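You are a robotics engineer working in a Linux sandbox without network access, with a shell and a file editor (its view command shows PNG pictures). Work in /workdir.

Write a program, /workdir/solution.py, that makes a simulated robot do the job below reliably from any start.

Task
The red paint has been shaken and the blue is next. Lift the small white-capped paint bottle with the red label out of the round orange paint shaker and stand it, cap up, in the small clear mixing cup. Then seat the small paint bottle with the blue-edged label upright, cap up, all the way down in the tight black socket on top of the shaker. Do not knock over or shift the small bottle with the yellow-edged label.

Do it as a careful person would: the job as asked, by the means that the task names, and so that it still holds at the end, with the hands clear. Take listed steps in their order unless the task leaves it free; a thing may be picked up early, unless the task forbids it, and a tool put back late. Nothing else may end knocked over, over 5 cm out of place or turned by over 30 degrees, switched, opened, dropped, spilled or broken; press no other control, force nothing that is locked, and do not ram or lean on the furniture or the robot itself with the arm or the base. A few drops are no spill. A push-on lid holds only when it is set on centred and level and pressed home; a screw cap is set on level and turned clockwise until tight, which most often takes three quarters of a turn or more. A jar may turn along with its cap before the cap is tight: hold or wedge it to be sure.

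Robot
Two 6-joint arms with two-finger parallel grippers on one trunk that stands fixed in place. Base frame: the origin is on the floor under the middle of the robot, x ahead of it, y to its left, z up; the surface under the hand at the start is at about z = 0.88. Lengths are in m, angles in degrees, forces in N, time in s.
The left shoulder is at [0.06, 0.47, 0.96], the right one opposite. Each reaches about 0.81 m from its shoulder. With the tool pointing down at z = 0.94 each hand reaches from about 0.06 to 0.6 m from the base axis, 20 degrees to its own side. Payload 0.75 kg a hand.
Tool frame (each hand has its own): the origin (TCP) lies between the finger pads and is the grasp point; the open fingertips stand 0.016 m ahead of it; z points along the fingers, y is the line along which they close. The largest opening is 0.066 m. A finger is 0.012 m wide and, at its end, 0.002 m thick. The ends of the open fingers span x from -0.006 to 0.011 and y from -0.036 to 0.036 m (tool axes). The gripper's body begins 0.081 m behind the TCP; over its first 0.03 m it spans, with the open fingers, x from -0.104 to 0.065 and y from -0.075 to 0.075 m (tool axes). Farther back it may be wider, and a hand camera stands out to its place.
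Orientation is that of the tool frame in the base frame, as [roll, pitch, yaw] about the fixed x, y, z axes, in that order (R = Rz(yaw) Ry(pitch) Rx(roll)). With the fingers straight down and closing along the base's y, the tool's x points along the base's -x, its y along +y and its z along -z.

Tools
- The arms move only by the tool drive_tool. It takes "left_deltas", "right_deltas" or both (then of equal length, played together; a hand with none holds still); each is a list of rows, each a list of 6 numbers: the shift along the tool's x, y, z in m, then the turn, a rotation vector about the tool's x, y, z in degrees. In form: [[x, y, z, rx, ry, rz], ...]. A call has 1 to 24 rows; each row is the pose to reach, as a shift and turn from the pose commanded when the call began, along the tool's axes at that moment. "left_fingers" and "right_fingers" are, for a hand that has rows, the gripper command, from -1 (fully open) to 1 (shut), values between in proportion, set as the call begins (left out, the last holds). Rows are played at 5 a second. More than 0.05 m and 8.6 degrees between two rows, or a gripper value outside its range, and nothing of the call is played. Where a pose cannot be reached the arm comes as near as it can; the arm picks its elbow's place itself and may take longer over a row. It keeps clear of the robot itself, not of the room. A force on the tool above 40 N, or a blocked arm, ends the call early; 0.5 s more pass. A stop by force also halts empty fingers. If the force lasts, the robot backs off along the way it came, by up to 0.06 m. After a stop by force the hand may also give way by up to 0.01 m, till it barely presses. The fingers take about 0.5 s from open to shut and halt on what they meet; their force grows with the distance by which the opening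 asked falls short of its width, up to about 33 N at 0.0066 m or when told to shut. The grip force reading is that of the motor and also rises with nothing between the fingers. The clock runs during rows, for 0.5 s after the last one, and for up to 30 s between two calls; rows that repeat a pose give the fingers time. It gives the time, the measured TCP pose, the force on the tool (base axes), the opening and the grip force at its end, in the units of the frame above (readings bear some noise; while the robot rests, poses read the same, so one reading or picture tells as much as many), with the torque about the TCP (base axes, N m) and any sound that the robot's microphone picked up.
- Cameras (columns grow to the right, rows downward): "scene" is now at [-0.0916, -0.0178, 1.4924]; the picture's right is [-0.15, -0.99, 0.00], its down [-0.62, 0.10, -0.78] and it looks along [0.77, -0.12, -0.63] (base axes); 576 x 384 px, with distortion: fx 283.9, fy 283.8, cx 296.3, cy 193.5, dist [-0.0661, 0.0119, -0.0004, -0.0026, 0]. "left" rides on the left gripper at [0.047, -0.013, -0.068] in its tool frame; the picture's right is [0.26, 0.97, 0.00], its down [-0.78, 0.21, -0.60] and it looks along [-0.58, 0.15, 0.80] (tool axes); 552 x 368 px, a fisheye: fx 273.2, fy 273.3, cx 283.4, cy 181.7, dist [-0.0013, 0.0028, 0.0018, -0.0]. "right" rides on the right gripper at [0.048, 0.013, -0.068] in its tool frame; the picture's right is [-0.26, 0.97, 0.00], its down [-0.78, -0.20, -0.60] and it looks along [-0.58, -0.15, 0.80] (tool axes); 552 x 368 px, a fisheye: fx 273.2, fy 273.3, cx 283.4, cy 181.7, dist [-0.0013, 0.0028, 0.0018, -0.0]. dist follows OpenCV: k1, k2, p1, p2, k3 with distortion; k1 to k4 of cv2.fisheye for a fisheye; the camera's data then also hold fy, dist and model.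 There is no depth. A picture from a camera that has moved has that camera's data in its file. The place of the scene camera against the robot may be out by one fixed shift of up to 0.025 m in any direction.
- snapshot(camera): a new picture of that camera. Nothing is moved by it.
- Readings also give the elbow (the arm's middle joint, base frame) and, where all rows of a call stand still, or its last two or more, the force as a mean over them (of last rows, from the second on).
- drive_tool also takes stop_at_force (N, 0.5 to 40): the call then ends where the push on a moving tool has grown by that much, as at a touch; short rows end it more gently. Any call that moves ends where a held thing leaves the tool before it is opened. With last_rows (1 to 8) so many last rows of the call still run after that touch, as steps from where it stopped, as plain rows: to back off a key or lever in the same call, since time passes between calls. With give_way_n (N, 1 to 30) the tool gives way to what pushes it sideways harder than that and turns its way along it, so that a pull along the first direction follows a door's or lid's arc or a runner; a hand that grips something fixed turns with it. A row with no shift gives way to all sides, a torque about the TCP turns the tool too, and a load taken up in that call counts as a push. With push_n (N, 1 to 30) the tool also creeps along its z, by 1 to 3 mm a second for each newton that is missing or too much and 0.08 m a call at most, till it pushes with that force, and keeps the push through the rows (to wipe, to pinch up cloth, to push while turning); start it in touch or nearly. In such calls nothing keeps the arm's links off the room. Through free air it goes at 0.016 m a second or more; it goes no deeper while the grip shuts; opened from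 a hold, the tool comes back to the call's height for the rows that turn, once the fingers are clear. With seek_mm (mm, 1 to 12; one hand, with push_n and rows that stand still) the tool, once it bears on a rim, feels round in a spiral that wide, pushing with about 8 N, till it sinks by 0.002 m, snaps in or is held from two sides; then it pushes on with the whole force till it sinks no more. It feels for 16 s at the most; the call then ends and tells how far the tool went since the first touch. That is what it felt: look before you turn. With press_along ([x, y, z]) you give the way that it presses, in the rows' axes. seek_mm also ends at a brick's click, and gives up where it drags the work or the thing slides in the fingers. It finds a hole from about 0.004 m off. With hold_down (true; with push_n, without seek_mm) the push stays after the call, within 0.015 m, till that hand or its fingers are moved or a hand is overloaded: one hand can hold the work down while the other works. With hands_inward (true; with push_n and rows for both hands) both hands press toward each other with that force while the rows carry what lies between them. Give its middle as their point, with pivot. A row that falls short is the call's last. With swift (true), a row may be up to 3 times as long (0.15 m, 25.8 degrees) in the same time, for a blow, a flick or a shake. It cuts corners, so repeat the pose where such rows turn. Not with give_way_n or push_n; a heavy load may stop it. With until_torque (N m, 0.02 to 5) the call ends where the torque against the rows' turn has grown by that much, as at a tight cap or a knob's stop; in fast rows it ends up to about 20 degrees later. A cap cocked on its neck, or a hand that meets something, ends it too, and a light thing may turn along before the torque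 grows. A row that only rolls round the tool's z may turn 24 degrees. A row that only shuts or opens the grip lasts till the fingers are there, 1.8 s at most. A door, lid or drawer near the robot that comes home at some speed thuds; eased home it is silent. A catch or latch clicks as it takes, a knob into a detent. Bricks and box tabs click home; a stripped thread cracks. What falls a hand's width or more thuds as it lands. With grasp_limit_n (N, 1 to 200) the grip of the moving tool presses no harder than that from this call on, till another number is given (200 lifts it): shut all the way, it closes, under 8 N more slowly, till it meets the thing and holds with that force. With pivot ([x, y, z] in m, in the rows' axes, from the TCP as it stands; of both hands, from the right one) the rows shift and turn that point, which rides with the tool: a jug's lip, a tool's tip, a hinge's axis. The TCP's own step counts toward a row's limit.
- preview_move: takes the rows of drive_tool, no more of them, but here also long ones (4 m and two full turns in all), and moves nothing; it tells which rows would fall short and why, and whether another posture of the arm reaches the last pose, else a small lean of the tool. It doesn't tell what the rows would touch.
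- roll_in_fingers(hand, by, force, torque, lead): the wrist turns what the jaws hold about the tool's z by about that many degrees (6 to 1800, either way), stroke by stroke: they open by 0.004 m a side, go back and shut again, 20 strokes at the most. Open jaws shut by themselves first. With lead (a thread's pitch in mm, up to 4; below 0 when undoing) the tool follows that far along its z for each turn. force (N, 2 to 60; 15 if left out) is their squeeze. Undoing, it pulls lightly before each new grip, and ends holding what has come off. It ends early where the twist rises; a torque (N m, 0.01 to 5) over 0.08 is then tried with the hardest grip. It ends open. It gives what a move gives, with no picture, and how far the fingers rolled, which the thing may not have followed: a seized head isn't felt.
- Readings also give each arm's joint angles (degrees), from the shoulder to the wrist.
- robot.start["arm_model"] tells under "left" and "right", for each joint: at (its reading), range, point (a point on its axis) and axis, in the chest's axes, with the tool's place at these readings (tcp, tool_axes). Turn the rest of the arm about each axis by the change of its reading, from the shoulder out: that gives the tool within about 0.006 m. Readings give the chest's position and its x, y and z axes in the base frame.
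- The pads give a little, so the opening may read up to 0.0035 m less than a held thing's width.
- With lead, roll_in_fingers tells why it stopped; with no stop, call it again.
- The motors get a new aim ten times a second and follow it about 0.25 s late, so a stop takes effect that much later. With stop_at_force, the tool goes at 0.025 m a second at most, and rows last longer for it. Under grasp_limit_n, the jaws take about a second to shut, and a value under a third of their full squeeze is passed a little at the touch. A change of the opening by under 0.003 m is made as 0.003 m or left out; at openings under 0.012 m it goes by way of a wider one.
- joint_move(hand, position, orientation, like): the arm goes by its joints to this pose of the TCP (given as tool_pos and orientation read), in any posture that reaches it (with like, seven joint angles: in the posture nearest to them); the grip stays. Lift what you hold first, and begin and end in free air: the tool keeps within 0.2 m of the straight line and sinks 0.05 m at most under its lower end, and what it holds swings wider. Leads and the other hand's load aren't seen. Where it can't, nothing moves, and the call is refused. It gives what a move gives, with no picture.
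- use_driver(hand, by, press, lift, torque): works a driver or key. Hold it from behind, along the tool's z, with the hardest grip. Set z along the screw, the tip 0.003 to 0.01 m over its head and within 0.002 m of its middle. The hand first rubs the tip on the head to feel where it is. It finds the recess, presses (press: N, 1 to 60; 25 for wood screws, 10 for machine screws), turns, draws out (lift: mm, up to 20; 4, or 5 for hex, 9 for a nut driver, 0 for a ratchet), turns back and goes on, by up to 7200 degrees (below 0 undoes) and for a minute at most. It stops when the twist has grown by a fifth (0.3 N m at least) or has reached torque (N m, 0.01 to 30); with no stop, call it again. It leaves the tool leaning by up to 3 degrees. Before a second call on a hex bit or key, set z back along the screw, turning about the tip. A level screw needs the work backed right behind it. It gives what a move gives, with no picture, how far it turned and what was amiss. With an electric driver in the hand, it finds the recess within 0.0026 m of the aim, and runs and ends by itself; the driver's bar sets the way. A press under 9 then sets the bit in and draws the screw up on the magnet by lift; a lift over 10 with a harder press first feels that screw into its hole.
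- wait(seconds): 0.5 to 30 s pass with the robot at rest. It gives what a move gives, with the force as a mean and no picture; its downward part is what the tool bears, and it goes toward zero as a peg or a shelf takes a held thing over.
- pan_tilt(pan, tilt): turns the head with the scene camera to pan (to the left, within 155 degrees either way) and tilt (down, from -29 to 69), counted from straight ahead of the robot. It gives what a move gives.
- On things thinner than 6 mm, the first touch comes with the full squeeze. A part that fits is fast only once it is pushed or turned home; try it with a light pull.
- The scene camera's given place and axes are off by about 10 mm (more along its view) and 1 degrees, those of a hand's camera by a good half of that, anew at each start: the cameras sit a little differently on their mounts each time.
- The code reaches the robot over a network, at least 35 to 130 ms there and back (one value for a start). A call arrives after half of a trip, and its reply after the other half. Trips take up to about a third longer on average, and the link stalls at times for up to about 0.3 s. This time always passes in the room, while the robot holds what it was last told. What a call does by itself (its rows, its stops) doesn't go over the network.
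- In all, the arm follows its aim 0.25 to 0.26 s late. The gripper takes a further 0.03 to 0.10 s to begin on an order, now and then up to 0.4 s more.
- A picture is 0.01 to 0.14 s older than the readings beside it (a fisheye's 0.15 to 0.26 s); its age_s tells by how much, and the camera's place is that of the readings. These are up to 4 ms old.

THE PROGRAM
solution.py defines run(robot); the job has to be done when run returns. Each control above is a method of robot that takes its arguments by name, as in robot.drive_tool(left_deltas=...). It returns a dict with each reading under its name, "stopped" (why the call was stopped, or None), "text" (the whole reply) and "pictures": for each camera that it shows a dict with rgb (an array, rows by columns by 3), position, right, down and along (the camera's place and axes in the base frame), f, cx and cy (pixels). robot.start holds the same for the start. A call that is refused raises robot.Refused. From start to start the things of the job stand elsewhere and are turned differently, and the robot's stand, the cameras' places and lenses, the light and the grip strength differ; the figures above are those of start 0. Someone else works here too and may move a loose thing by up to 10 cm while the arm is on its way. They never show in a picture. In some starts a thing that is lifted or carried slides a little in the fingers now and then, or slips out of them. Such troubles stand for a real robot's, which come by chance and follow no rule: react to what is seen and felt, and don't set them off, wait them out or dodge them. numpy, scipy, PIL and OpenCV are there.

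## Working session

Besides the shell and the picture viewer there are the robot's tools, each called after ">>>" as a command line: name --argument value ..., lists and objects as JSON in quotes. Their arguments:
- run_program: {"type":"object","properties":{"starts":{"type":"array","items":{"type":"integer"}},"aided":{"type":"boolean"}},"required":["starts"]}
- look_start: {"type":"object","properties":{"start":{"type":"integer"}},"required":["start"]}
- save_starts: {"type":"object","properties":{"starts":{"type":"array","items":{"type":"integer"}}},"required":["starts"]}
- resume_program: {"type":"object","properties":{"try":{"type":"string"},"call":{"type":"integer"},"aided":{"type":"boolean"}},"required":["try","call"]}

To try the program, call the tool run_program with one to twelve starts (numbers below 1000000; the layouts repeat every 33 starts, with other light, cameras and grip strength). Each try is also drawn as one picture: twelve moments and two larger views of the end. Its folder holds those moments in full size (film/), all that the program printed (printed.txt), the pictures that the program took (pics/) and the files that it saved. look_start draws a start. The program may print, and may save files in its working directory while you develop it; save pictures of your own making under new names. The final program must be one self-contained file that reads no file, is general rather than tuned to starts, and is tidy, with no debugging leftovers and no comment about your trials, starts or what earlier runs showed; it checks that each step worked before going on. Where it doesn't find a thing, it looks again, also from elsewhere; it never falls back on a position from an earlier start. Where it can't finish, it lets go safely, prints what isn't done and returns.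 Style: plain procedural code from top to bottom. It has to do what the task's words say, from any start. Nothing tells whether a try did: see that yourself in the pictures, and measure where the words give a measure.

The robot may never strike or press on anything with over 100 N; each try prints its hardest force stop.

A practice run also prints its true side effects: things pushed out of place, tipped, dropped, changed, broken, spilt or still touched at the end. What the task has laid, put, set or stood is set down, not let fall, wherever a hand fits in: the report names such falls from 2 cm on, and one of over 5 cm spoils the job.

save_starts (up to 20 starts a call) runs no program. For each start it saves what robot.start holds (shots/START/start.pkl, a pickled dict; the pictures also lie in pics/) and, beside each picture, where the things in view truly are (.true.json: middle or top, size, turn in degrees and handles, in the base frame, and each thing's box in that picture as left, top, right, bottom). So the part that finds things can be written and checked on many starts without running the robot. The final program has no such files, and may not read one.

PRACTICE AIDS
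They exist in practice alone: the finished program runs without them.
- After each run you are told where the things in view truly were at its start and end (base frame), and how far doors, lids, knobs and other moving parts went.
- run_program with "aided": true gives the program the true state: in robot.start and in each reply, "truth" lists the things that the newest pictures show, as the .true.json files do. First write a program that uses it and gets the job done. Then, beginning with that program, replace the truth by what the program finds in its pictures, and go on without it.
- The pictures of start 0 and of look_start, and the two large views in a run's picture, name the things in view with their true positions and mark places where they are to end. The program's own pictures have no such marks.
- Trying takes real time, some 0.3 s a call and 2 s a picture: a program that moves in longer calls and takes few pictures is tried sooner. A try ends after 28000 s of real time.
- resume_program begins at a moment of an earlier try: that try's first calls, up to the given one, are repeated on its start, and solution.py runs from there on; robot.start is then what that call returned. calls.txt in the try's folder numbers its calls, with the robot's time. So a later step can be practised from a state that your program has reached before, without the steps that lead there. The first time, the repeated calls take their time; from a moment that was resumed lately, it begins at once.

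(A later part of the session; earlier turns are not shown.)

View /workdir/runs/024_start331/film.png

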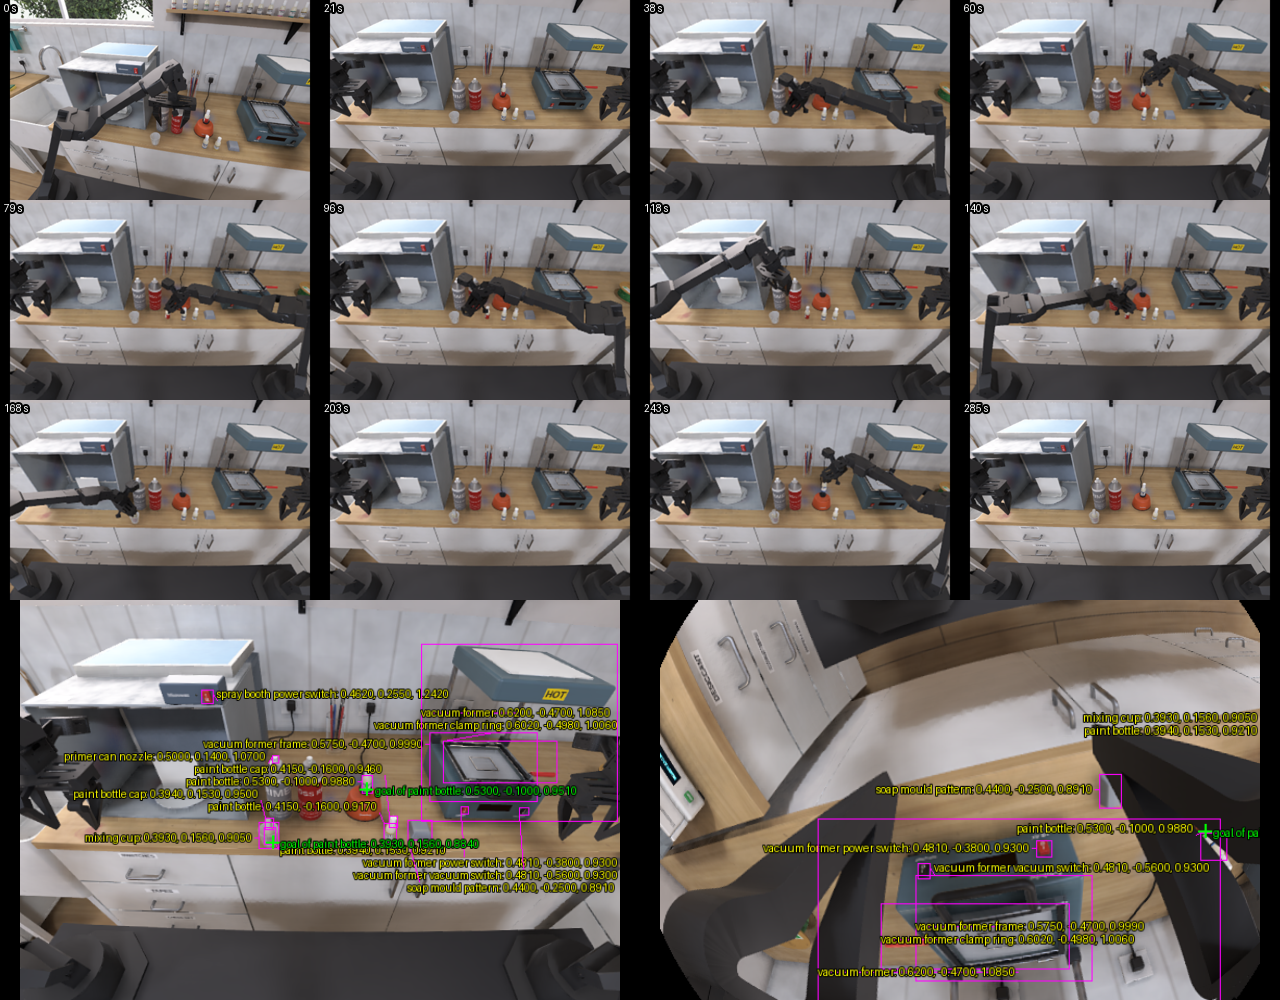

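View /workdir/runs/024_start339/film.png

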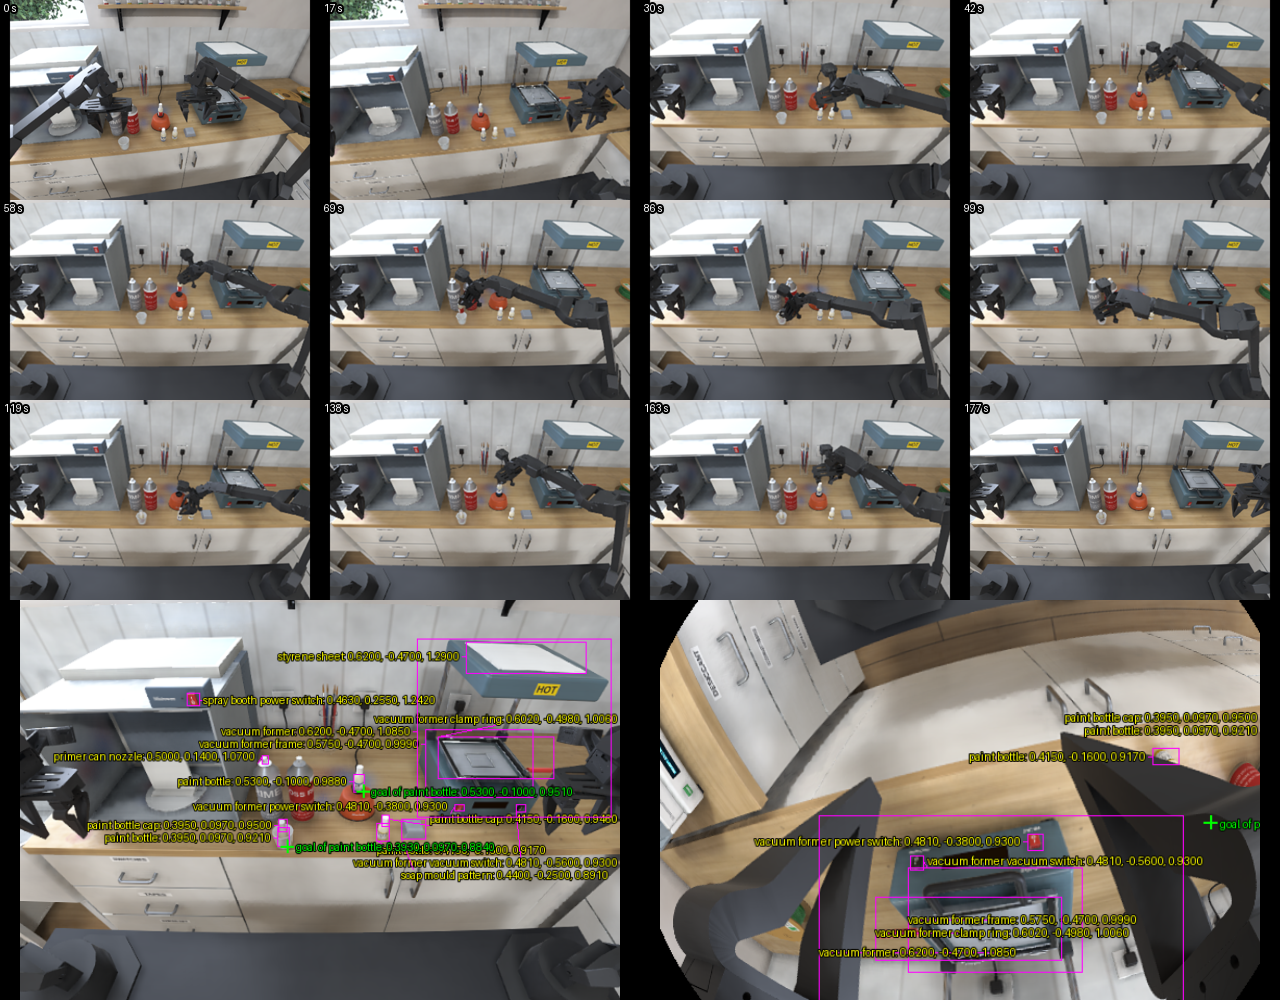

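>>> run_program --starts '[344,345,346,347,348,349,350,351,352,353]'

```text
start 344: the program ran to its end; ended at 177 s after 128 calls; force stops 0; side effects: none; picture: runs/025_start344/film.png
truly, at the start (base frame, m): paint bottle middle [0.53, -0.1, 0.988], turned 90.0 degrees; funnel cup top [0.42, 0.008, 0.884], turned -63.0 degrees; paint bottle middle [0.415, -0.1, 0.917], turned -90.0 degrees; vortex cup top [0.53, -0.1, 0.951], turned -90.0 degrees; paint bottle middle [0.415, -0.16, 0.917], turned -90.0 degrees; red paint can nozzle middle [0.5, 0.055, 1.07], slid to -0.0 (shut 0.0, open 0.003); primer can nozzle middle [0.5, 0.14, 1.07], slid to -0.0 (shut 0.0, open 0.003); paint bottle cap middle [0.415, -0.16, 0.946], turned -90.0 degrees; paint bottle cap middle [0.415, -0.1, 0.946], turned -90.0 degrees; red paint can middle [0.5, 0.055, 0.97], turned -90.0 degrees; mixing cup middle [0.42, 0.008, 0.905], turned -63.0 degrees; spray booth power switch middle [0.463, 0.255, 1.242], turned to -9.0 degrees (shut -9.0, open 9.0); primer can middle [0.5, 0.14, 0.97], turned -90.0 degrees; paint bottle cap middle [0.53, -0.1, 1.017], turned 90.0 degrees; soap mould pattern middle [0.44, -0.25, 0.891], turned -90.0 degrees; paint shaker cup middle [0.53, -0.1, 0.952], slid to -0.0 (shut 0.0, open 0.004)
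truly, at the end (base frame, m): paint bottle middle [0.423, 0.011, 0.921], turned 105.0 degrees; funnel cup top [0.42, 0.008, 0.884], turned -63.0 degrees; paint bottle middle [0.53, -0.1, 0.988], turned -128.0 degrees; vortex cup top [0.53, -0.1, 0.951], turned -90.0 degrees; paint bottle middle [0.415, -0.16, 0.917], turned -90.0 degrees; spray booth power switch middle [0.463, 0.255, 1.242], turned to -9.0 degrees (shut -9.0, open 9.0); vacuum former power switch middle [0.481, -0.38, 0.93], turned to -9.0 degrees (shut -9.0, open 9.0); paint bottle cap middle [0.415, -0.16, 0.946], turned -90.0 degrees; soap mould pattern middle [0.44, -0.25, 0.891], turned -90.0 degrees; vacuum former vacuum switch middle [0.481, -0.56, 0.93], turned to -9.0 degrees (shut -9.0, open 9.0); vacuum former frame middle [0.575, -0.47, 0.999], slid to -0.0 (shut 0.0, open 0.195); primer can nozzle middle [0.5, 0.14, 1.07], slid to -0.0 (shut 0.0, open 0.003); vacuum former clamp ring middle [0.602, -0.498, 1.006], turned to -0.0 degrees (shut 0.0, open 92.0); vacuum former middle [0.62, -0.47, 1.085], turned -90.0 degrees; desk sign blank middle [0.59, 0.45, 0.954], turned -90.0 degrees; primer can middle [0.5, 0.14, 0.97], turned -90.0 degrees
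truly, parts that move: red paint can nozzle slides from 0 (shut) to 3 (open) mm: -0 at the start, -0 to -0 on the way, -0 at the end; primer can nozzle slides from 0 (shut) to 3 (open) mm: -0 at the start, -0 to -0 on the way, -0 at the end; spray booth power switch turns from -9 (shut) to 9 (open) degrees: -9 at the start, -9 to -9 on the way, -9 at the end; paint shaker cup slides from 0 (shut) to 4 (open) mm: -0 at the start, -0 to -0 on the way, -0 at the end; vacuum former power switch turns from -9 (shut) to 9 (open) degrees: -9 at the start, -9 to -9 on the way, -9 at the end; vacuum former vacuum switch turns from -9 (shut) to 9 (open) degrees: -9 at the start, -9 to -9 on the way, -9 at the end; vacuum former frame slides from 0 (shut) to 195 (open) mm: -0 at the start, -0 to -0 on the way, -0 at the end; vacuum former clamp ring turns from 0 (shut) to 92 (open) degrees: -0 at the start, -0 to -0 on the way, -0 at the end

start 345: the program ran to its end; ended at 177 s after 127 calls; force stops 0; side effects: none; picture: runs/025_start345/film.png
truly, at the start (base frame, m): paint bottle middle [0.48, -0.1, 0.988], turned 90.0 degrees; funnel cup top [0.356, -0.039, 0.884], turned 150.0 degrees; paint bottle middle [0.365, -0.1, 0.917], turned -90.0 degrees; vortex cup top [0.48, -0.1, 0.951], turned -90.0 degrees; paint bottle middle [0.365, -0.16, 0.917], turned -90.0 degrees; red paint can nozzle middle [0.45, 0.055, 1.07], slid to -0.0 (shut 0.0, open 0.003); primer can nozzle middle [0.45, 0.14, 1.07], slid to -0.0 (shut 0.0, open 0.003); paint bottle cap middle [0.365, -0.16, 0.946], turned -90.0 degrees; paint bottle cap middle [0.365, -0.1, 0.946], turned -90.0 degrees; paint bottle cap middle [0.48, -0.1, 1.017], turned 90.0 degrees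; red paint can middle [0.45, 0.055, 0.97], turned -90.0 degrees; spray booth power switch middle [0.413, 0.255, 1.242], turned to -9.0 degrees (shut -9.0, open 9.0); primer can middle [0.45, 0.14, 0.97], turned -90.0 degrees; paint shaker cup middle [0.48, -0.1, 0.952], slid to -0.0 (shut 0.0, open 0.004); mixing cup middle [0.356, -0.039, 0.905], turned 150.0 degrees; soap mould pattern middle [0.39, -0.25, 0.891], turned -90.0 degrees
truly, at the end (base frame, m): paint bottle middle [0.358, -0.036, 0.921], turned 124.0 degrees; funnel cup top [0.356, -0.039, 0.884], turned 150.0 degrees; paint bottle middle [0.48, -0.1, 0.988], turned -120.0 degrees; vortex cup top [0.48, -0.1, 0.951], turned -90.0 degrees; paint bottle middle [0.365, -0.16, 0.917], turned -90.0 degrees; spray booth power switch middle [0.413, 0.255, 1.242], turned to -9.0 degrees (shut -9.0, open 9.0); vacuum former power switch middle [0.431, -0.38, 0.93], turned to -9.0 degrees (shut -9.0, open 9.0); vacuum former vacuum switch middle [0.431, -0.56, 0.93], turned to -9.0 degrees (shut -9.0, open 9.0); soap mould pattern middle [0.39, -0.25, 0.891], turned -90.0 degrees; paint bottle cap middle [0.365, -0.16, 0.946], turned -90.0 degrees; vacuum former frame middle [0.525, -0.47, 0.999], slid to -0.0 (shut 0.0, open 0.195); primer can nozzle middle [0.45, 0.14, 1.07], slid to -0.0 (shut 0.0, open 0.003); vacuum former clamp ring middle [0.552, -0.498, 1.006], turned to -0.0 degrees (shut 0.0, open 92.0); vacuum former middle [0.57, -0.47, 1.085], turned -90.0 degrees; desk sign blank middle [0.54, 0.45, 0.954], turned -90.0 degrees; styrene sheet middle [0.57, -0.47, 1.29], turned -90.0 degrees
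truly, parts that move: red paint can nozzle slides from 0 (shut) to 3 (open) mm: -0 at the start, -0 to -0 on the way, -0 at the end; primer can nozzle slides from 0 (shut) to 3 (open) mm: -0 at the start, -0 to -0 on the way, -0 at the end; spray booth power switch turns from -9 (shut) to 9 (open) degrees: -9 at the start, -9 to -9 on the way, -9 at the end; paint shaker cup slides from 0 (shut) to 4 (open) mm: -0 at the start, -0 to 0.5 on the way, -0 at the end; vacuum former power switch turns from -9 (shut) to 9 (open) degrees: -9 at the start, -9 to -9 on the way, -9 at the end; vacuum former vacuum switch turns from -9 (shut) to 9 (open) degrees: -9 at the start, -9 to -9 on the way, -9 at the end; vacuum former frame slides from 0 (shut) to 195 (open) mm: -0 at the start, -0 to -0 on the way, -0 at the end; vacuum former clamp ring turns from 0 (shut) to 92 (open) degrees: -0 at the start, -0 to -0 on the way, -0 at the end

start 346: the program ran to its end; ended at 228 s after 142 calls; force stops 0; side effects: none; picture: runs/025_start346/film.png
truly, at the start (base frame, m): paint bottle middle [0.48, -0.05, 0.988], turned 90.0 degrees; funnel cup top [0.354, 0.206, 0.884], turned 86.0 degrees; paint bottle middle [0.365, -0.05, 0.917], turned -90.0 degrees; vortex cup top [0.48, -0.05, 0.951], turned -90.0 degrees; paint bottle middle [0.365, -0.11, 0.917], turned -90.0 degrees; red paint can nozzle middle [0.45, 0.105, 1.07], slid to -0.0 (shut 0.0, open 0.003); paint bottle cap middle [0.365, -0.11, 0.946], turned -90.0 degrees; primer can nozzle middle [0.45, 0.19, 1.07], slid to -0.0 (shut 0.0, open 0.003); paint bottle cap middle [0.365, -0.05, 0.946], turned -90.0 degrees; paint bottle cap middle [0.48, -0.05, 1.017], turned 90.0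 degrees; red paint can middle [0.45, 0.105, 0.97], turned -90.0 degrees; primer can middle [0.45, 0.19, 0.97], turned -90.0 degrees; mixing cup middle [0.354, 0.206, 0.905], turned 86.0 degrees; spray booth power switch middle [0.413, 0.305, 1.242], turned to -9.0 degrees (shut -9.0, open 9.0); paint shaker cup middle [0.48, -0.05, 0.952], slid to -0.0 (shut 0.0, open 0.004); soap mould pattern middle [0.39, -0.2, 0.891], turned -90.0 degrees
truly, at the end (base frame, m): paint bottle middle [0.357, 0.203, 0.921], turned 129.0 degrees; funnel cup top [0.354, 0.206, 0.884], turned 86.0 degrees; paint bottle middle [0.48, -0.05, 0.988], turned -119.0 degrees; vortex cup top [0.48, -0.05, 0.951], turned -90.0 degrees; paint bottle middle [0.365, -0.11, 0.917], turned -90.0 degrees; spray booth power switch middle [0.413, 0.305, 1.242], turned to -9.0 degrees (shut -9.0, open 9.0); paint bottle cap middle [0.357, 0.203, 0.95], turned 129.0 degrees; vacuum former power switch middle [0.431, -0.33, 0.93], turned to -9.0 degrees (shut -9.0, open 9.0); vacuum former vacuum switch middle [0.431, -0.51, 0.93], turned to -9.0 degrees (shut -9.0, open 9.0); primer can nozzle middle [0.45, 0.19, 1.07], slid to -0.0 (shut 0.0, open 0.003); mixing cup middle [0.354, 0.206, 0.905], turned 86.0 degrees; vacuum former frame middle [0.525, -0.42, 0.999], slid to -0.0 (shut 0.0, open 0.195); primer can middle [0.45, 0.19, 0.97], turned -90.0 degrees; vacuum former clamp ring middle [0.552, -0.448, 1.006], turned to -0.0 degrees (shut 0.0, open 92.0); vacuum former middle [0.57, -0.42, 1.085], turned -90.0 degrees; soap mould pattern middle [0.39, -0.2, 0.891], turned -90.0 degrees
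truly, parts that move: red paint can nozzle slides from 0 (shut) to 3 (open) mm: -0 at the start, -0 to -0 on the way, -0 at the end; primer can nozzle slides from 0 (shut) to 3 (open) mm: -0 at the start, -0 to -0 on the way, -0 at the end; spray booth power switch turns from -9 (shut) to 9 (open) degrees: -9 at the start, -9 to -9 on the way, -9 at the end; paint shaker cup slides from 0 (shut) to 4 (open) mm: -0 at the start, -0 to 1.2 on the way, -0 at the end; vacuum former power switch turns from -9 (shut) to 9 (open) degrees: -9 at the start, -9 to -9 on the way, -9 at the end; vacuum former vacuum switch turns from -9 (shut) to 9 (open) degrees: -9 at the start, -9 to -9 on the way, -9 at the end; vacuum former frame slides from 0 (shut) to 195 (open) mm: -0 at the start, -0 to -0 on the way, -0 at the end; vacuum former clamp ring turns from 0 (shut) to 92 (open) degrees: -0 at the start, -0 to -0 on the way, -0 at the end

start 347: the program ran to its end; ended at 181 s after 125 calls; force stops 0; side effects: none; picture: runs/025_start347/film.png
truly, at the start (base frame, m): paint bottle middle [0.48, -0.05, 0.988], turned 90.0 degrees; funnel cup top [0.367, 0.136, 0.884], turned -80.0 degrees; paint bottle middle [0.365, -0.05, 0.917], turned -90.0 degrees; vortex cup top [0.48, -0.05, 0.951], turned -90.0 degrees; paint bottle middle [0.365, -0.11, 0.917], turned -90.0 degrees; red paint can nozzle middle [0.45, 0.105, 1.07], slid to -0.0 (shut 0.0, open 0.003); primer can nozzle middle [0.45, 0.19, 1.07], slid to -0.0 (shut 0.0, open 0.003); paint bottle cap middle [0.365, -0.11, 0.946], turned -90.0 degrees; paint bottle cap middle [0.365, -0.05, 0.946], turned -90.0 degrees; red paint can middle [0.45, 0.105, 0.97], turned -90.0 degrees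; paint bottle cap middle [0.48, -0.05, 1.017], turned 90.0 degrees; mixing cup middle [0.367, 0.136, 0.905], turned -80.0 degrees; primer can middle [0.45, 0.19, 0.97], turned -90.0 degrees; spray booth power switch middle [0.413, 0.305, 1.242], turned to -9.0 degrees (shut -9.0, open 9.0); paint shaker cup middle [0.48, -0.05, 0.952], slid to -0.0 (shut 0.0, open 0.004); soap mould pattern middle [0.39, -0.2, 0.891], turned -90.0 degrees
truly, at the end (base frame, m): paint bottle middle [0.367, 0.139, 0.921], turned 118.0 degrees; funnel cup top [0.367, 0.136, 0.884], turned -80.0 degrees; paint bottle middle [0.48, -0.05, 0.988], turned -119.0 degrees; vortex cup top [0.48, -0.05, 0.951], turned -90.0 degrees; paint bottle middle [0.365, -0.11, 0.917], turned -90.0 degrees; spray booth power switch middle [0.413, 0.305, 1.242], turned to -9.0 degrees (shut -9.0, open 9.0); vacuum former power switch middle [0.431, -0.33, 0.93], turned to -9.0 degrees (shut -9.0, open 9.0); vacuum former vacuum switch middle [0.431, -0.51, 0.93], turned to -9.0 degrees (shut -9.0, open 9.0); primer can nozzle middle [0.45, 0.19, 1.07], slid to -0.0 (shut 0.0, open 0.003); vacuum former frame middle [0.525, -0.42, 0.999], slid to -0.0 (shut 0.0, open 0.195); vacuum former clamp ring middle [0.552, -0.448, 1.006], turned to -0.0 degrees (shut 0.0, open 92.0); paint bottle cap middle [0.367, 0.139, 0.95], turned 118.0 degrees; soap mould pattern middle [0.39, -0.2, 0.891], turned -90.0 degrees; primer can middle [0.45, 0.19, 0.97], turned -90.0 degrees; vacuum former middle [0.57, -0.42, 1.085], turned -90.0 degrees; paint bottle cap middle [0.365, -0.11, 0.946], turned -90.0 degrees
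truly, parts that move: red paint can nozzle slides from 0 (shut) to 3 (open) mm: -0 at the start, -0 to -0 on the way, -0 at the end; primer can nozzle slides from 0 (shut) to 3 (open) mm: -0 at the start, -0 to -0 on the way, -0 at the end; spray booth power switch turns from -9 (shut) to 9 (open) degrees: -9 at the start, -9 to -9 on the way, -9 at the end; paint shaker cup slides from 0 (shut) to 4 (open) mm: -0 at the start, -0 to 0.1 on the way, -0 at the end; vacuum former power switch turns from -9 (shut) to 9 (open) degrees: -9 at the start, -9 to -9 on the way, -9 at the end; vacuum former vacuum switch turns from -9 (shut) to 9 (open) degrees: -9 at the start, -9 to -9 on the way, -9 at the end; vacuum former frame slides from 0 (shut) to 195 (open) mm: -0 at the start, -0 to -0 on the way, -0 at the end; vacuum former clamp ring turns from 0 (shut) to 92 (open) degrees: -0 at the start, -0 to -0 on the way, -0 at the end

start 348: the program ran to its end; ended at 185 s after 130 calls; force stops 0; side effects: none; picture: runs/025_start348/film.png
truly, at the start (base frame, m): paint bottle middle [0.48, -0.05, 0.988], turned 90.0 degrees; funnel cup top [0.356, 0.135, 0.884], turned -21.0 degrees; paint bottle middle [0.365, -0.05, 0.917], turned -90.0 degrees; vortex cup top [0.48, -0.05, 0.951], turned -90.0 degrees; paint bottle middle [0.365, -0.11, 0.917], turned -90.0 degrees; red paint can nozzle middle [0.45, 0.105, 1.07], slid to -0.0 (shut 0.0, open 0.003); paint bottle cap middle [0.365, -0.11, 0.946], turned -90.0 degrees; primer can nozzle middle [0.45, 0.19, 1.07], slid to -0.0 (shut 0.0, open 0.003); paint bottle cap middle [0.365, -0.05, 0.946], turned -90.0 degrees; paint bottle cap middle [0.48, -0.05, 1.017], turned 90.0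 degrees; red paint can middle [0.45, 0.105, 0.97], turned -90.0 degrees; mixing cup middle [0.356, 0.135, 0.905], turned -21.0 degrees; primer can middle [0.45, 0.19, 0.97], turned -90.0 degrees; spray booth power switch middle [0.412, 0.305, 1.242], turned to -9.0 degrees (shut -9.0, open 9.0); paint shaker cup middle [0.48, -0.05, 0.952], slid to -0.0 (shut 0.0, open 0.004); soap mould pattern middle [0.39, -0.2, 0.891], turned -90.0 degrees
truly, at the end (base frame, m): paint bottle middle [0.358, 0.137, 0.921], turned 100.0 degrees; funnel cup top [0.356, 0.135, 0.884], turned -21.0 degrees; paint bottle middle [0.48, -0.05, 0.988], turned -120.0 degrees; vortex cup top [0.48, -0.05, 0.951], turned -90.0 degrees; paint bottle middle [0.365, -0.11, 0.917], turned -90.0 degrees; spray booth power switch middle [0.412, 0.305, 1.242], turned to -9.0 degrees (shut -9.0, open 9.0); vacuum former power switch middle [0.431, -0.33, 0.93], turned to -9.0 degrees (shut -9.0, open 9.0); vacuum former vacuum switch middle [0.431, -0.51, 0.93], turned to -9.0 degrees (shut -9.0, open 9.0); primer can nozzle middle [0.45, 0.19, 1.07], slid to -0.0 (shut 0.0, open 0.003); vacuum former frame middle [0.525, -0.42, 0.999], slid to -0.0 (shut 0.0, open 0.195); paint bottle cap middle [0.358, 0.137, 0.95], turned 100.0 degrees; vacuum former clamp ring middle [0.552, -0.448, 1.006], turned to -0.0 degrees (shut 0.0, open 92.0); vacuum former middle [0.57, -0.42, 1.085], turned -90.0 degrees; primer can middle [0.45, 0.19, 0.97], turned -90.0 degrees; soap mould pattern middle [0.39, -0.2, 0.891], turned -90.0 degrees; styrene sheet middle [0.57, -0.42, 1.29], turned -90.0 degrees
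truly, parts that move: red paint can nozzle slides from 0 (shut) to 3 (open) mm: -0 at the start, -0 to -0 on the way, -0 at the end; primer can nozzle slides from 0 (shut) to 3 (open) mm: -0 at the start, -0 to -0 on the way, -0 at the end; spray booth power switch turns from -9 (shut) to 9 (open) degrees: -9 at the start, -9 to -9 on the way, -9 at the end; paint shaker cup slides from 0 (shut) to 4 (open) mm: -0 at the start, -0 to 1.2 on the way, -0 at the end; vacuum former power switch turns from -9 (shut) to 9 (open) degrees: -9 at the start, -9 to -9 on the way, -9 at the end; vacuum former vacuum switch turns from -9 (shut) to 9 (open) degrees: -9 at the start, -9 to -9 on the way, -9 at the end; vacuum former frame slides from 0 (shut) to 195 (open) mm: -0 at the start, -0 to -0 on the way, -0 at the end; vacuum former clamp ring turns from 0 (shut) to 92 (open) degrees: -0 at the start, -0 to -0 on the way, -0 at the end

start 349: the program ran to its end; ended at 191 s after 132 calls; force stops 0; side effects: none; picture: runs/025_start349/film.png
truly, at the start (base frame, m): paint bottle middle [0.48, -0.15, 0.988], turned 90.0 degrees; funnel cup top [0.36, -0.001, 0.884], turned 103.0 degrees; paint bottle middle [0.365, -0.15, 0.917], turned -90.0 degrees; vortex cup top [0.48, -0.15, 0.951], turned -90.0 degrees; paint bottle middle [0.365, -0.21, 0.917], turned -90.0 degrees; red paint can nozzle middle [0.45, 0.005, 1.07], slid to -0.0 (shut 0.0, open 0.003); primer can nozzle middle [0.45, 0.09, 1.07], slid to -0.0 (shut 0.0, open 0.003); paint bottle cap middle [0.365, -0.21, 0.946], turned -90.0 degrees; paint bottle cap middle [0.365, -0.15, 0.946], turned -90.0 degrees; red paint can middle [0.45, 0.005, 0.97], turned -90.0 degrees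; primer can middle [0.45, 0.09, 0.97], turned -90.0 degrees; mixing cup middle [0.36, -0.001, 0.905], turned 103.0 degrees; paint bottle cap middle [0.48, -0.15, 1.017], turned 90.0 degrees; paint shaker cup middle [0.48, -0.15, 0.952], slid to -0.0 (shut 0.0, open 0.004); soap mould pattern middle [0.39, -0.3, 0.891], turned -90.0 degrees; paint shaker middle [0.48, -0.15, 0.911], turned -90.0 degrees
truly, at the end (base frame, m): paint bottle middle [0.36, 0.002, 0.921], turned 109.0 degrees; funnel cup top [0.36, -0.001, 0.884], turned 103.0 degrees; paint bottle middle [0.48, -0.15, 0.988], turned -108.0 degrees; vortex cup top [0.48, -0.15, 0.951], turned -90.0 degrees; paint bottle middle [0.365, -0.21, 0.917], turned -90.0 degrees; spray booth power switch middle [0.413, 0.205, 1.242], turned to -9.0 degrees (shut -9.0, open 9.0); vacuum former power switch middle [0.431, -0.43, 0.93], turned to -9.0 degrees (shut -9.0, open 9.0); paint bottle cap middle [0.365, -0.21, 0.946], turned -90.0 degrees; soap mould pattern middle [0.39, -0.3, 0.891], turned -90.0 degrees; vacuum former frame middle [0.525, -0.52, 0.999], slid to -0.0 (shut 0.0, open 0.195); vacuum former vacuum switch middle [0.431, -0.61, 0.93], turned to -9.0 degrees (shut -9.0, open 9.0); vacuum former middle [0.57, -0.52, 1.085], turned -90.0 degrees; desk sign blank middle [0.54, 0.4, 0.954], turned -90.0 degrees; vacuum former clamp ring middle [0.552, -0.548, 1.006], turned to -0.0 degrees (shut 0.0, open 92.0); paint bottle cap middle [0.48, -0.15, 1.017], turned -108.0 degrees; styrene sheet middle [0.57, -0.52, 1.29], turned -90.0 degrees
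truly, parts that move: red paint can nozzle slides from 0 (shut) to 3 (open) mm: -0 at the start, -0 to -0 on the way, -0 at the end; primer can nozzle slides from 0 (shut) to 3 (open) mm: -0 at the start, -0 to -0 on the way, -0 at the end; paint shaker cup slides from 0 (shut) to 4 (open) mm: -0 at the start, -0 to 2.1 on the way, -0 at the end; vacuum former power switch turns from -9 (shut) to 9 (open) degrees: -9 at the start, -9 to -9 on the way, -9 at the end; vacuum former frame slides from 0 (shut) to 195 (open) mm: -0 at the start, -0 to -0 on the way, -0 at the end; vacuum former vacuum switch turns from -9 (shut) to 9 (open) degrees: -9 at the start, -9 to -9 on the way, -9 at the end; vacuum former clamp ring turns from 0 (shut) to 92 (open) degrees: -0 at the start, -0 to -0 on the way, -0 at the end; spray booth power switch turns from -9 (shut) to 9 (open) degrees: -9 at the start, -9 to -9 on the way, -9 at the end

start 350: the program ran to its end; ended at 184 s after 140 calls; force stops 0; side effects: none; picture: runs/025_start350/film.png
truly, at the start (base frame, m): paint bottle middle [0.53, -0.15, 0.988], turned 90.0 degrees; funnel cup top [0.414, 0.023, 0.884], turned -170.0 degrees; paint bottle middle [0.415, -0.15, 0.917], turned -90.0 degrees; vortex cup top [0.53, -0.15, 0.951], turned -90.0 degrees; paint bottle middle [0.415, -0.21, 0.917], turned -90.0 degrees; paint bottle cap middle [0.415, -0.21, 0.946], turned -90.0 degrees; paint bottle cap middle [0.415, -0.15, 0.946], turned -90.0 degrees; paint bottle cap middle [0.53, -0.15, 1.017], turned 90.0 degrees; soap mould pattern middle [0.44, -0.3, 0.891], turned -90.0 degrees; spray booth power switch middle [0.463, 0.205, 1.242], turned to -9.0 degrees (shut -9.0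, open 9.0); paint shaker cup middle [0.53, -0.15, 0.952], slid to -0.0 (shut 0.0, open 0.004); red paint can nozzle middle [0.5, 0.005, 1.07], slid to -0.0 (shut 0.0, open 0.003); paint shaker middle [0.53, -0.15, 0.911], turned -90.0 degrees; vacuum former power switch middle [0.481, -0.43, 0.93], turned to -9.0 degrees (shut -9.0, open 9.0); red paint can middle [0.5, 0.005, 0.97], turned -90.0 degrees; mixing cup middle [0.414, 0.023, 0.905], turned -170.0 degrees
truly, at the end (base frame, m): paint bottle middle [0.415, 0.022, 0.921], turned 110.0 degrees; funnel cup top [0.414, 0.023, 0.884], turned -170.0 degrees; paint bottle middle [0.53, -0.15, 0.988], turned -123.0 degrees; vortex cup top [0.53, -0.15, 0.951], turned -90.0 degrees; paint bottle middle [0.415, -0.21, 0.917], turned -90.0 degrees; spray booth power switch middle [0.463, 0.205, 1.242], turned to -9.0 degrees (shut -9.0, open 9.0); vacuum former power switch middle [0.481, -0.43, 0.93], turned to -9.0 degrees (shut -9.0, open 9.0); paint bottle cap middle [0.415, -0.21, 0.946], turned -90.0 degrees; soap mould pattern middle [0.44, -0.3, 0.891], turned -90.0 degrees; vacuum former vacuum switch middle [0.481, -0.61, 0.93], turned to -9.0 degrees (shut -9.0, open 9.0); vacuum former frame middle [0.575, -0.52, 0.999], slid to -0.0 (shut 0.0, open 0.195); paint bottle cap middle [0.53, -0.15, 1.017], turned -123.0 degrees; vacuum former middle [0.62, -0.52, 1.085], turned -90.0 degrees; vacuum former clamp ring middle [0.602, -0.548, 1.006], turned to -0.0 degrees (shut 0.0, open 92.0); desk sign blank middle [0.59, 0.4, 0.954], turned -90.0 degrees; primer can nozzle middle [0.5, 0.09, 1.07], slid to -0.0 (shut 0.0, open 0.003)
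truly, parts that move: spray booth power switch turns from -9 (shut) to 9 (open) degrees: -9 at the start, -9 to -9 on the way, -9 at the end; paint shaker cup slides from 0 (shut) to 4 (open) mm: -0 at the start, -0 to 2.6 on the way, -0 at the end; red paint can nozzle slides from 0 (shut) to 3 (open) mm: -0 at the start, -0 to -0 on the way, -0 at the end; vacuum former power switch turns from -9 (shut) to 9 (open) degrees: -9 at the start, -9 to -9 on the way, -9 at the end; spray booth turntable turns from 0 (shut) to 360 (open) degrees: 0 at the start, 0 to 0 on the way, 0 at the end; vacuum former vacuum switch turns from -9 (shut) to 9 (open) degrees: -9 at the start, -9 to -9 on the way, -9 at the end; vacuum former frame slides from 0 (shut) to 195 (open) mm: -0 at the start, -0 to -0 on the way, -0 at the end; primer can nozzle slides from 0 (shut) to 3 (open) mm: -0 at the start, -0 to -0 on the way, -0 at the end

start 351: the program ran to its end; ended at 180 s after 128 calls; force stops 0; side effects: none; picture: runs/025_start351/film.png
truly, at the start (base frame, m): paint bottle middle [0.53, -0.15, 0.988], turned 90.0 degrees; funnel cup top [0.402, 0.003, 0.884], turned -179.0 degrees; paint bottle middle [0.415, -0.15, 0.917], turned -90.0 degrees; vortex cup top [0.53, -0.15, 0.951], turned -90.0 degrees; paint bottle middle [0.415, -0.21, 0.917], turned -90.0 degrees; paint bottle cap middle [0.415, -0.21, 0.946], turned -90.0 degrees; paint bottle cap middle [0.415, -0.15, 0.946], turned -90.0 degrees; paint bottle cap middle [0.53, -0.15, 1.017], turned 90.0 degrees; soap mould pattern middle [0.44, -0.3, 0.891], turned -90.0 degrees; paint shaker cup middle [0.53, -0.15, 0.952], slid to -0.0 (shut 0.0, open 0.004); red paint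 can nozzle middle [0.5, 0.005, 1.07], slid to -0.0 (shut 0.0, open 0.003); spray booth power switch middle [0.463, 0.205, 1.242], turned to -9.0 degrees (shut -9.0, open 9.0); mixing cup middle [0.402, 0.003, 0.905], turned -179.0 degrees; paint shaker middle [0.53, -0.15, 0.911], turned -90.0 degrees; red paint can middle [0.5, 0.005, 0.97], turned -90.0 degrees; vacuum former power switch middle [0.481, -0.43, 0.93], turned to -9.0 degrees (shut -9.0, open 9.0)
truly, at the end (base frame, m): paint bottle middle [0.404, 0.004, 0.921], turned 105.0 degrees; funnel cup top [0.402, 0.003, 0.884], turned -179.0 degrees; paint bottle middle [0.53, -0.15, 0.988], turned -128.0 degrees; vortex cup top [0.53, -0.15, 0.951], turned -90.0 degrees; paint bottle middle [0.415, -0.21, 0.917], turned -90.0 degrees; spray booth power switch middle [0.463, 0.205, 1.242], turned to -9.0 degrees (shut -9.0, open 9.0); vacuum former power switch middle [0.481, -0.43, 0.93], turned to -9.0 degrees (shut -9.0, open 9.0); paint bottle cap middle [0.415, -0.21, 0.946], turned -90.0 degrees; soap mould pattern middle [0.44, -0.3, 0.891], turned -90.0 degrees; vacuum former vacuum switch middle [0.481, -0.61, 0.93], turned to -9.0 degrees (shut -9.0, open 9.0); vacuum former frame middle [0.575, -0.52, 0.999], slid to -0.0 (shut 0.0, open 0.195); paint bottle cap middle [0.53, -0.15, 1.017], turned -128.0 degrees; vacuum former middle [0.62, -0.52, 1.085], turned -90.0 degrees; vacuum former clamp ring middle [0.602, -0.548, 1.006], turned to -0.0 degrees (shut 0.0, open 92.0); desk sign blank middle [0.59, 0.4, 0.954], turned -90.0 degrees; primer can nozzle middle [0.5, 0.09, 1.07], slid to -0.0 (shut 0.0, open 0.003)
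truly, parts that move: paint shaker cup slides from 0 (shut) to 4 (open) mm: -0 at the start, -0 to 0.9 on the way, -0 at the end; red paint can nozzle slides from 0 (shut) to 3 (open) mm: -0 at the start, -0 to -0 on the way, -0 at the end; spray booth power switch turns from -9 (shut) to 9 (open) degrees: -9 at the start, -9 to -9 on the way, -9 at the end; vacuum former power switch turns from -9 (shut) to 9 (open) degrees: -9 at the start, -9 to -9 on the way, -9 at the end; spray booth turntable turns from 0 (shut) to 360 (open) degrees: 0 at the start, 0 to 0 on the way, 0 at the end; vacuum former vacuum switch turns from -9 (shut) to 9 (open) degrees: -9 at the start, -9 to -9 on the way, -9 at the end; vacuum former frame slides from 0 (shut) to 195 (open) mm: -0 at the start, -0 to -0 on the way, -0 at the end; vacuum former clamp ring turns from 0 (shut) to 92 (open) degrees: -0 at the start, -0 to -0 on the way, -0 at the end

start 352: the program ran to its end; ended at 177 s after 132 calls; force stops 0; side effects: none; picture: runs/025_start352/film.png
truly, at the start (base frame, m): paint bottle middle [0.48, -0.1, 0.988], turned 90.0 degrees; funnel cup top [0.358, -0.002, 0.884], turned -84.0 degrees; paint bottle middle [0.365, -0.1, 0.917], turned -90.0 degrees; vortex cup top [0.48, -0.1, 0.951], turned -90.0 degrees; paint bottle middle [0.365, -0.16, 0.917], turned -90.0 degrees; red paint can nozzle middle [0.45, 0.055, 1.07], slid to -0.0 (shut 0.0, open 0.003); primer can nozzle middle [0.45, 0.14, 1.07], slid to -0.0 (shut 0.0, open 0.003); paint bottle cap middle [0.365, -0.16, 0.946], turned -90.0 degrees; red paint can middle [0.45, 0.055, 0.97], turned -90.0 degrees; paint bottle cap middle [0.365, -0.1, 0.946], turned -90.0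 degrees; primer can middle [0.45, 0.14, 0.97], turned -90.0 degrees; mixing cup middle [0.358, -0.002, 0.905], turned -84.0 degrees; paint bottle cap middle [0.48, -0.1, 1.017], turned 90.0 degrees; soap mould pattern middle [0.39, -0.25, 0.891], turned -90.0 degrees; paint shaker cup middle [0.48, -0.1, 0.952], slid to -0.0 (shut 0.0, open 0.004); vacuum former power switch middle [0.431, -0.38, 0.93], turned to -9.0 degrees (shut -9.0, open 9.0)
truly, at the end (base frame, m): paint bottle middle [0.358, 0.0, 0.921], turned 106.0 degrees; funnel cup top [0.358, -0.002, 0.884], turned -85.0 degrees; paint bottle middle [0.48, -0.1, 0.988], turned -114.0 degrees; vortex cup top [0.48, -0.1, 0.951], turned -90.0 degrees; paint bottle middle [0.365, -0.16, 0.917], turned -90.0 degrees; spray booth power switch middle [0.413, 0.255, 1.242], turned to -9.0 degrees (shut -9.0, open 9.0); vacuum former power switch middle [0.431, -0.38, 0.93], turned to -9.0 degrees (shut -9.0, open 9.0); vacuum former vacuum switch middle [0.431, -0.56, 0.93], turned to -9.0 degrees (shut -9.0, open 9.0); soap mould pattern middle [0.39, -0.25, 0.891], turned -90.0 degrees; paint bottle cap middle [0.365, -0.16, 0.946], turned -90.0 degrees; vacuum former frame middle [0.525, -0.47, 0.999], slid to -0.0 (shut 0.0, open 0.195); primer can nozzle middle [0.45, 0.14, 1.07], slid to -0.0 (shut 0.0, open 0.003); vacuum former clamp ring middle [0.552, -0.498, 1.006], turned to -0.0 degrees (shut 0.0, open 92.0); vacuum former middle [0.57, -0.47, 1.085], turned -90.0 degrees; desk sign blank middle [0.54, 0.45, 0.954], turned -90.0 degrees; styrene sheet middle [0.57, -0.47, 1.29], turned -90.0 degrees
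truly, parts that move: red paint can nozzle slides from 0 (shut) to 3 (open) mm: -0 at the start, -0 to -0 on the way, -0 at the end; primer can nozzle slides from 0 (shut) to 3 (open) mm: -0 at the start, -0 to -0 on the way, -0 at the end; paint shaker cup slides from 0 (shut) to 4 (open) mm: -0 at the start, -0 to 0.2 on the way, -0 at the end; vacuum former power switch turns from -9 (shut) to 9 (open) degrees: -9 at the start, -9 to -9 on the way, -9 at the end; vacuum former vacuum switch turns from -9 (shut) to 9 (open) degrees: -9 at the start, -9 to -9 on the way, -9 at the end; vacuum former frame slides from 0 (shut) to 195 (open) mm: -0 at the start, -0 to -0 on the way, -0 at the end; vacuum former clamp ring turns from 0 (shut) to 92 (open) degrees: -0 at the start, -0 to -0 on the way, -0 at the end; spray booth power switch turns from -9 (shut) to 9 (open) degrees: -9 at the start, -9 to -9 on the way, -9 at the end

start 353: the program ran to its end; ended at 410 s after 277 calls; force stops 0; side effects: paint yellow tipped; paint yellow was pushed out of place; picture: runs/025_start353/film.png
truly, at the start (base frame, m): paint bottle middle [0.48, -0.15, 0.988], turned 90.0 degrees; funnel cup top [0.347, 0.015, 0.884], turned -136.0 degrees; paint bottle middle [0.365, -0.15, 0.917], turned -90.0 degrees; vortex cup top [0.48, -0.15, 0.951], turned -90.0 degrees; paint bottle middle [0.365, -0.21, 0.917], turned -90.0 degrees; primer can nozzle middle [0.45, 0.09, 1.07], slid to -0.0 (shut 0.0, open 0.003); red paint can nozzle middle [0.45, 0.005, 1.07], slid to -0.0 (shut 0.0, open 0.003); paint bottle cap middle [0.365, -0.21, 0.946], turned -90.0 degrees; paint bottle cap middle [0.365, -0.15, 0.946], turned -90.0 degrees; spray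 booth power switch middle [0.412, 0.205, 1.242], turned to -9.0 degrees (shut -9.0, open 9.0); primer can middle [0.45, 0.09, 0.97], turned -90.0 degrees; red paint can middle [0.45, 0.005, 0.97], turned -90.0 degrees; mixing cup middle [0.347, 0.015, 0.905], turned -136.0 degrees; paint bottle cap middle [0.48, -0.15, 1.017], turned 90.0 degrees; soap mould pattern middle [0.39, -0.3, 0.891], turned -90.0 degrees; paint shaker cup middle [0.48, -0.15, 0.952], slid to -0.0 (shut 0.0, open 0.004)
truly, at the end (base frame, m): paint bottle middle [0.346, 0.016, 0.921], turned 112.0 degrees; funnel cup top [0.347, 0.015, 0.884], turned -136.0 degrees; paint bottle middle [0.48, -0.15, 0.988], turned -123.0 degrees; vortex cup top [0.48, -0.15, 0.951], turned -90.0 degrees; paint bottle middle [0.379, -0.252, 0.902], turned -120.0 degrees; spray booth power switch middle [0.412, 0.205, 1.242], turned to -9.0 degrees (shut -9.0, open 9.0); vacuum former power switch middle [0.431, -0.43, 0.93], turned to -9.0 degrees (shut -9.0, open 9.0); paint bottle cap middle [0.389, -0.278, 0.91], turned -120.0 degrees; soap mould pattern middle [0.391, -0.304, 0.891], turned -90.0 degrees; vacuum former frame middle [0.525, -0.52, 0.999], slid to -0.0 (shut 0.0, open 0.195); vacuum former vacuum switch middle [0.431, -0.61, 0.93], turned to -9.0 degrees (shut -9.0, open 9.0); vacuum former middle [0.57, -0.52, 1.085], turned -90.0 degrees; vacuum former clamp ring middle [0.552, -0.548, 1.006], turned to -0.0 degrees (shut 0.0, open 92.0); desk sign blank middle [0.54, 0.4, 0.954], turned -90.0 degrees; paint bottle cap middle [0.48, -0.15, 1.017], turned -123.0 degrees; styrene sheet middle [0.57, -0.52, 1.29], turned -90.0 degrees
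truly, parts that move: primer can nozzle slides from 0 (shut) to 3 (open) mm: -0 at the start, -0 to -0 on the way, -0 at the end; red paint can nozzle slides from 0 (shut) to 3 (open) mm: -0 at the start, -0 to -0 on the way, -0 at the end; spray booth power switch turns from -9 (shut) to 9 (open) degrees: -9 at the start, -9 to -9 on the way, -9 at the end; paint shaker cup slides from 0 (shut) to 4 (open) mm: -0 at the start, -0 to 0.9 on the way, -0 at the end; vacuum former power switch turns from -9 (shut) to 9 (open) degrees: -9 at the start, -9 to -9 on the way, -9 at the end; vacuum former frame slides from 0 (shut) to 195 (open) mm: -0 at the start, -0 to -0 on the way, -0 at the end; vacuum former vacuum switch turns from -9 (shut) to 9 (open) degrees: -9 at the start, -9 to -9 on the way, -9 at the end; vacuum former clamp ring turns from 0 (shut) to 92 (open) degrees: -0 at the start, -0 to -0 on the way, -0 at the end
Setback: the bottle slipped out of the fingers
Setback: the bottle slipped out of the fingers
```

```bash
cd /workdir && ls runs/025_start353 runs/025_start353/film; ls runs/025_start353/pics | grep png | tr '\n' ' '; cat runs/025_start353/printed.txt; sed -n 1,3p runs/025_start353/calls.txt | cut -c1-300; grep -n "snapshot\|wait\|pan_tilt\|joint_move\|fingers" runs/025_start353/calls.txt | cut -c1-70 | sed -n 1,75p | paste - - | cut -c1-150
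```

```text
runs/025_start353:
calls.txt
film
film.png
pics
printed.txt
solution.py

runs/025_start353/film:
00_0s.png
01_26s.png
02_45s.png
03_69s.png
04_85s.png
05_115s.png
06_136s.png
07_188s.png
08_223s.png
09_282s.png
10_337s.png
11_410s.png
000_left.png 000_right.png 000_scene.png 011_scene.png 015_right.png 019_right.png 023_right.png 026_right.png 030_right.png 034_right.png 038_right.png 045_right.png 049_right.png 052_right.png 057_right.png 061_right.png 069_right.png 079_right.png 082_right.png 086_right.png 089_right.png 093_right.png 097_right.png 101_right.png 107_right.png 119_right.png 122_right.png 126_right.png 130_right.png 134_right.png 137_right.png 143_right.png 146_right.png 150_right.png 155_right.png 165_right.png 169_right.png 173_right.png 177_right.png 180_right.png 195_right.png 198_right.png 202_right.png 205_right.png 210_right.png 213_right.png 218_right.png 223_right.png 227_right.png 244_right.png 253_right.png 256_right.png 259_right.png 263_right.png 266_right.png 272_right.png 276_right.png 279_right.png 284_right.png 298_right.png 307_right.png 310_right.png Setback: the bottle slipped out of the fingers
Setback: the bottle slipped out of the fingers
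1 2.4 s joint_move
2 3.1 s joint_move
3 5.0 s drive_tool
1:1 2.4 s joint_move	2:2 3.1 s joint_move
7:7 19.7 s pan_tilt	8:8 20.7 s wait
9:9 20.8 s snapshot	12:12 26.9 s snapshot
15:15 32.7 s snapshot	18:18 39.0 s snapshot
21:21 42.9 s snapshot	24:24 46.1 s snapshot
28:28 49.8 s snapshot	31:31 52.5 s snapshot
37:37 58.6 s snapshot	40:40 63.0 s snapshot
43:43 67.3 s snapshot	47:47 71.1 s snapshot
50:50 74.0 s snapshot	57:57 80.7 s snapshot
65:65 91.0 s snapshot	68:68 95.7 s snapshot
71:71 100.7 s snapshot	74:74 104.8 s snapshot
77:77 109.3 s snapshot	81:81 113.3 s snapshot
84:84 116.1 s snapshot	89:89 121.3 s snapshot
91:91 127.2 s joint_move	93:93 130.7 s wait
99:99 137.3 s snapshot	102:102 140.9 s snapshot
105:105 154.8 s snapshot	108:108 169.0 s snapshot
112:112 172.9 s snapshot	115:115 175.7 s snapshot
120:120 181.0 s snapshot	123:123 185.9 s snapshot
126:126 189.0 s snapshot	131:131 193.3 s snapshot
140:140 206.9 s snapshot	143:143 212.9 s snapshot
146:146 224.4 s snapshot	150:150 228.7 s snapshot
153:153 231.7 s snapshot	157:157 236.9 s joint_move
159:159 240.4 s wait	166:166 251.1 s snapshot
169:169 256.7 s snapshot	172:172 268.7 s snapshot
175:175 280.4 s snapshot	179:179 284.8 s snapshot
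182:182 287.6 s snapshot	187:187 292.9 s snapshot
191:191 307.8 s snapshot	195:195 311.1 s snapshot
211:211 325.7 s snapshot	219:219 338.2 s snapshot
222:222 342.6 s snapshot	225:225 345.6 s snapshot
229:229 349.1 s snapshot	232:232 351.7 s snapshot
237:237 356.8 s snapshot	241:241 365.6 s snapshot
244:244 369.3 s snapshot	249:249 374.1 s snapshot
262:262 386.2 s snapshot	270:270 396.1 s snapshot
273:273 399.5 s snapshot	
```

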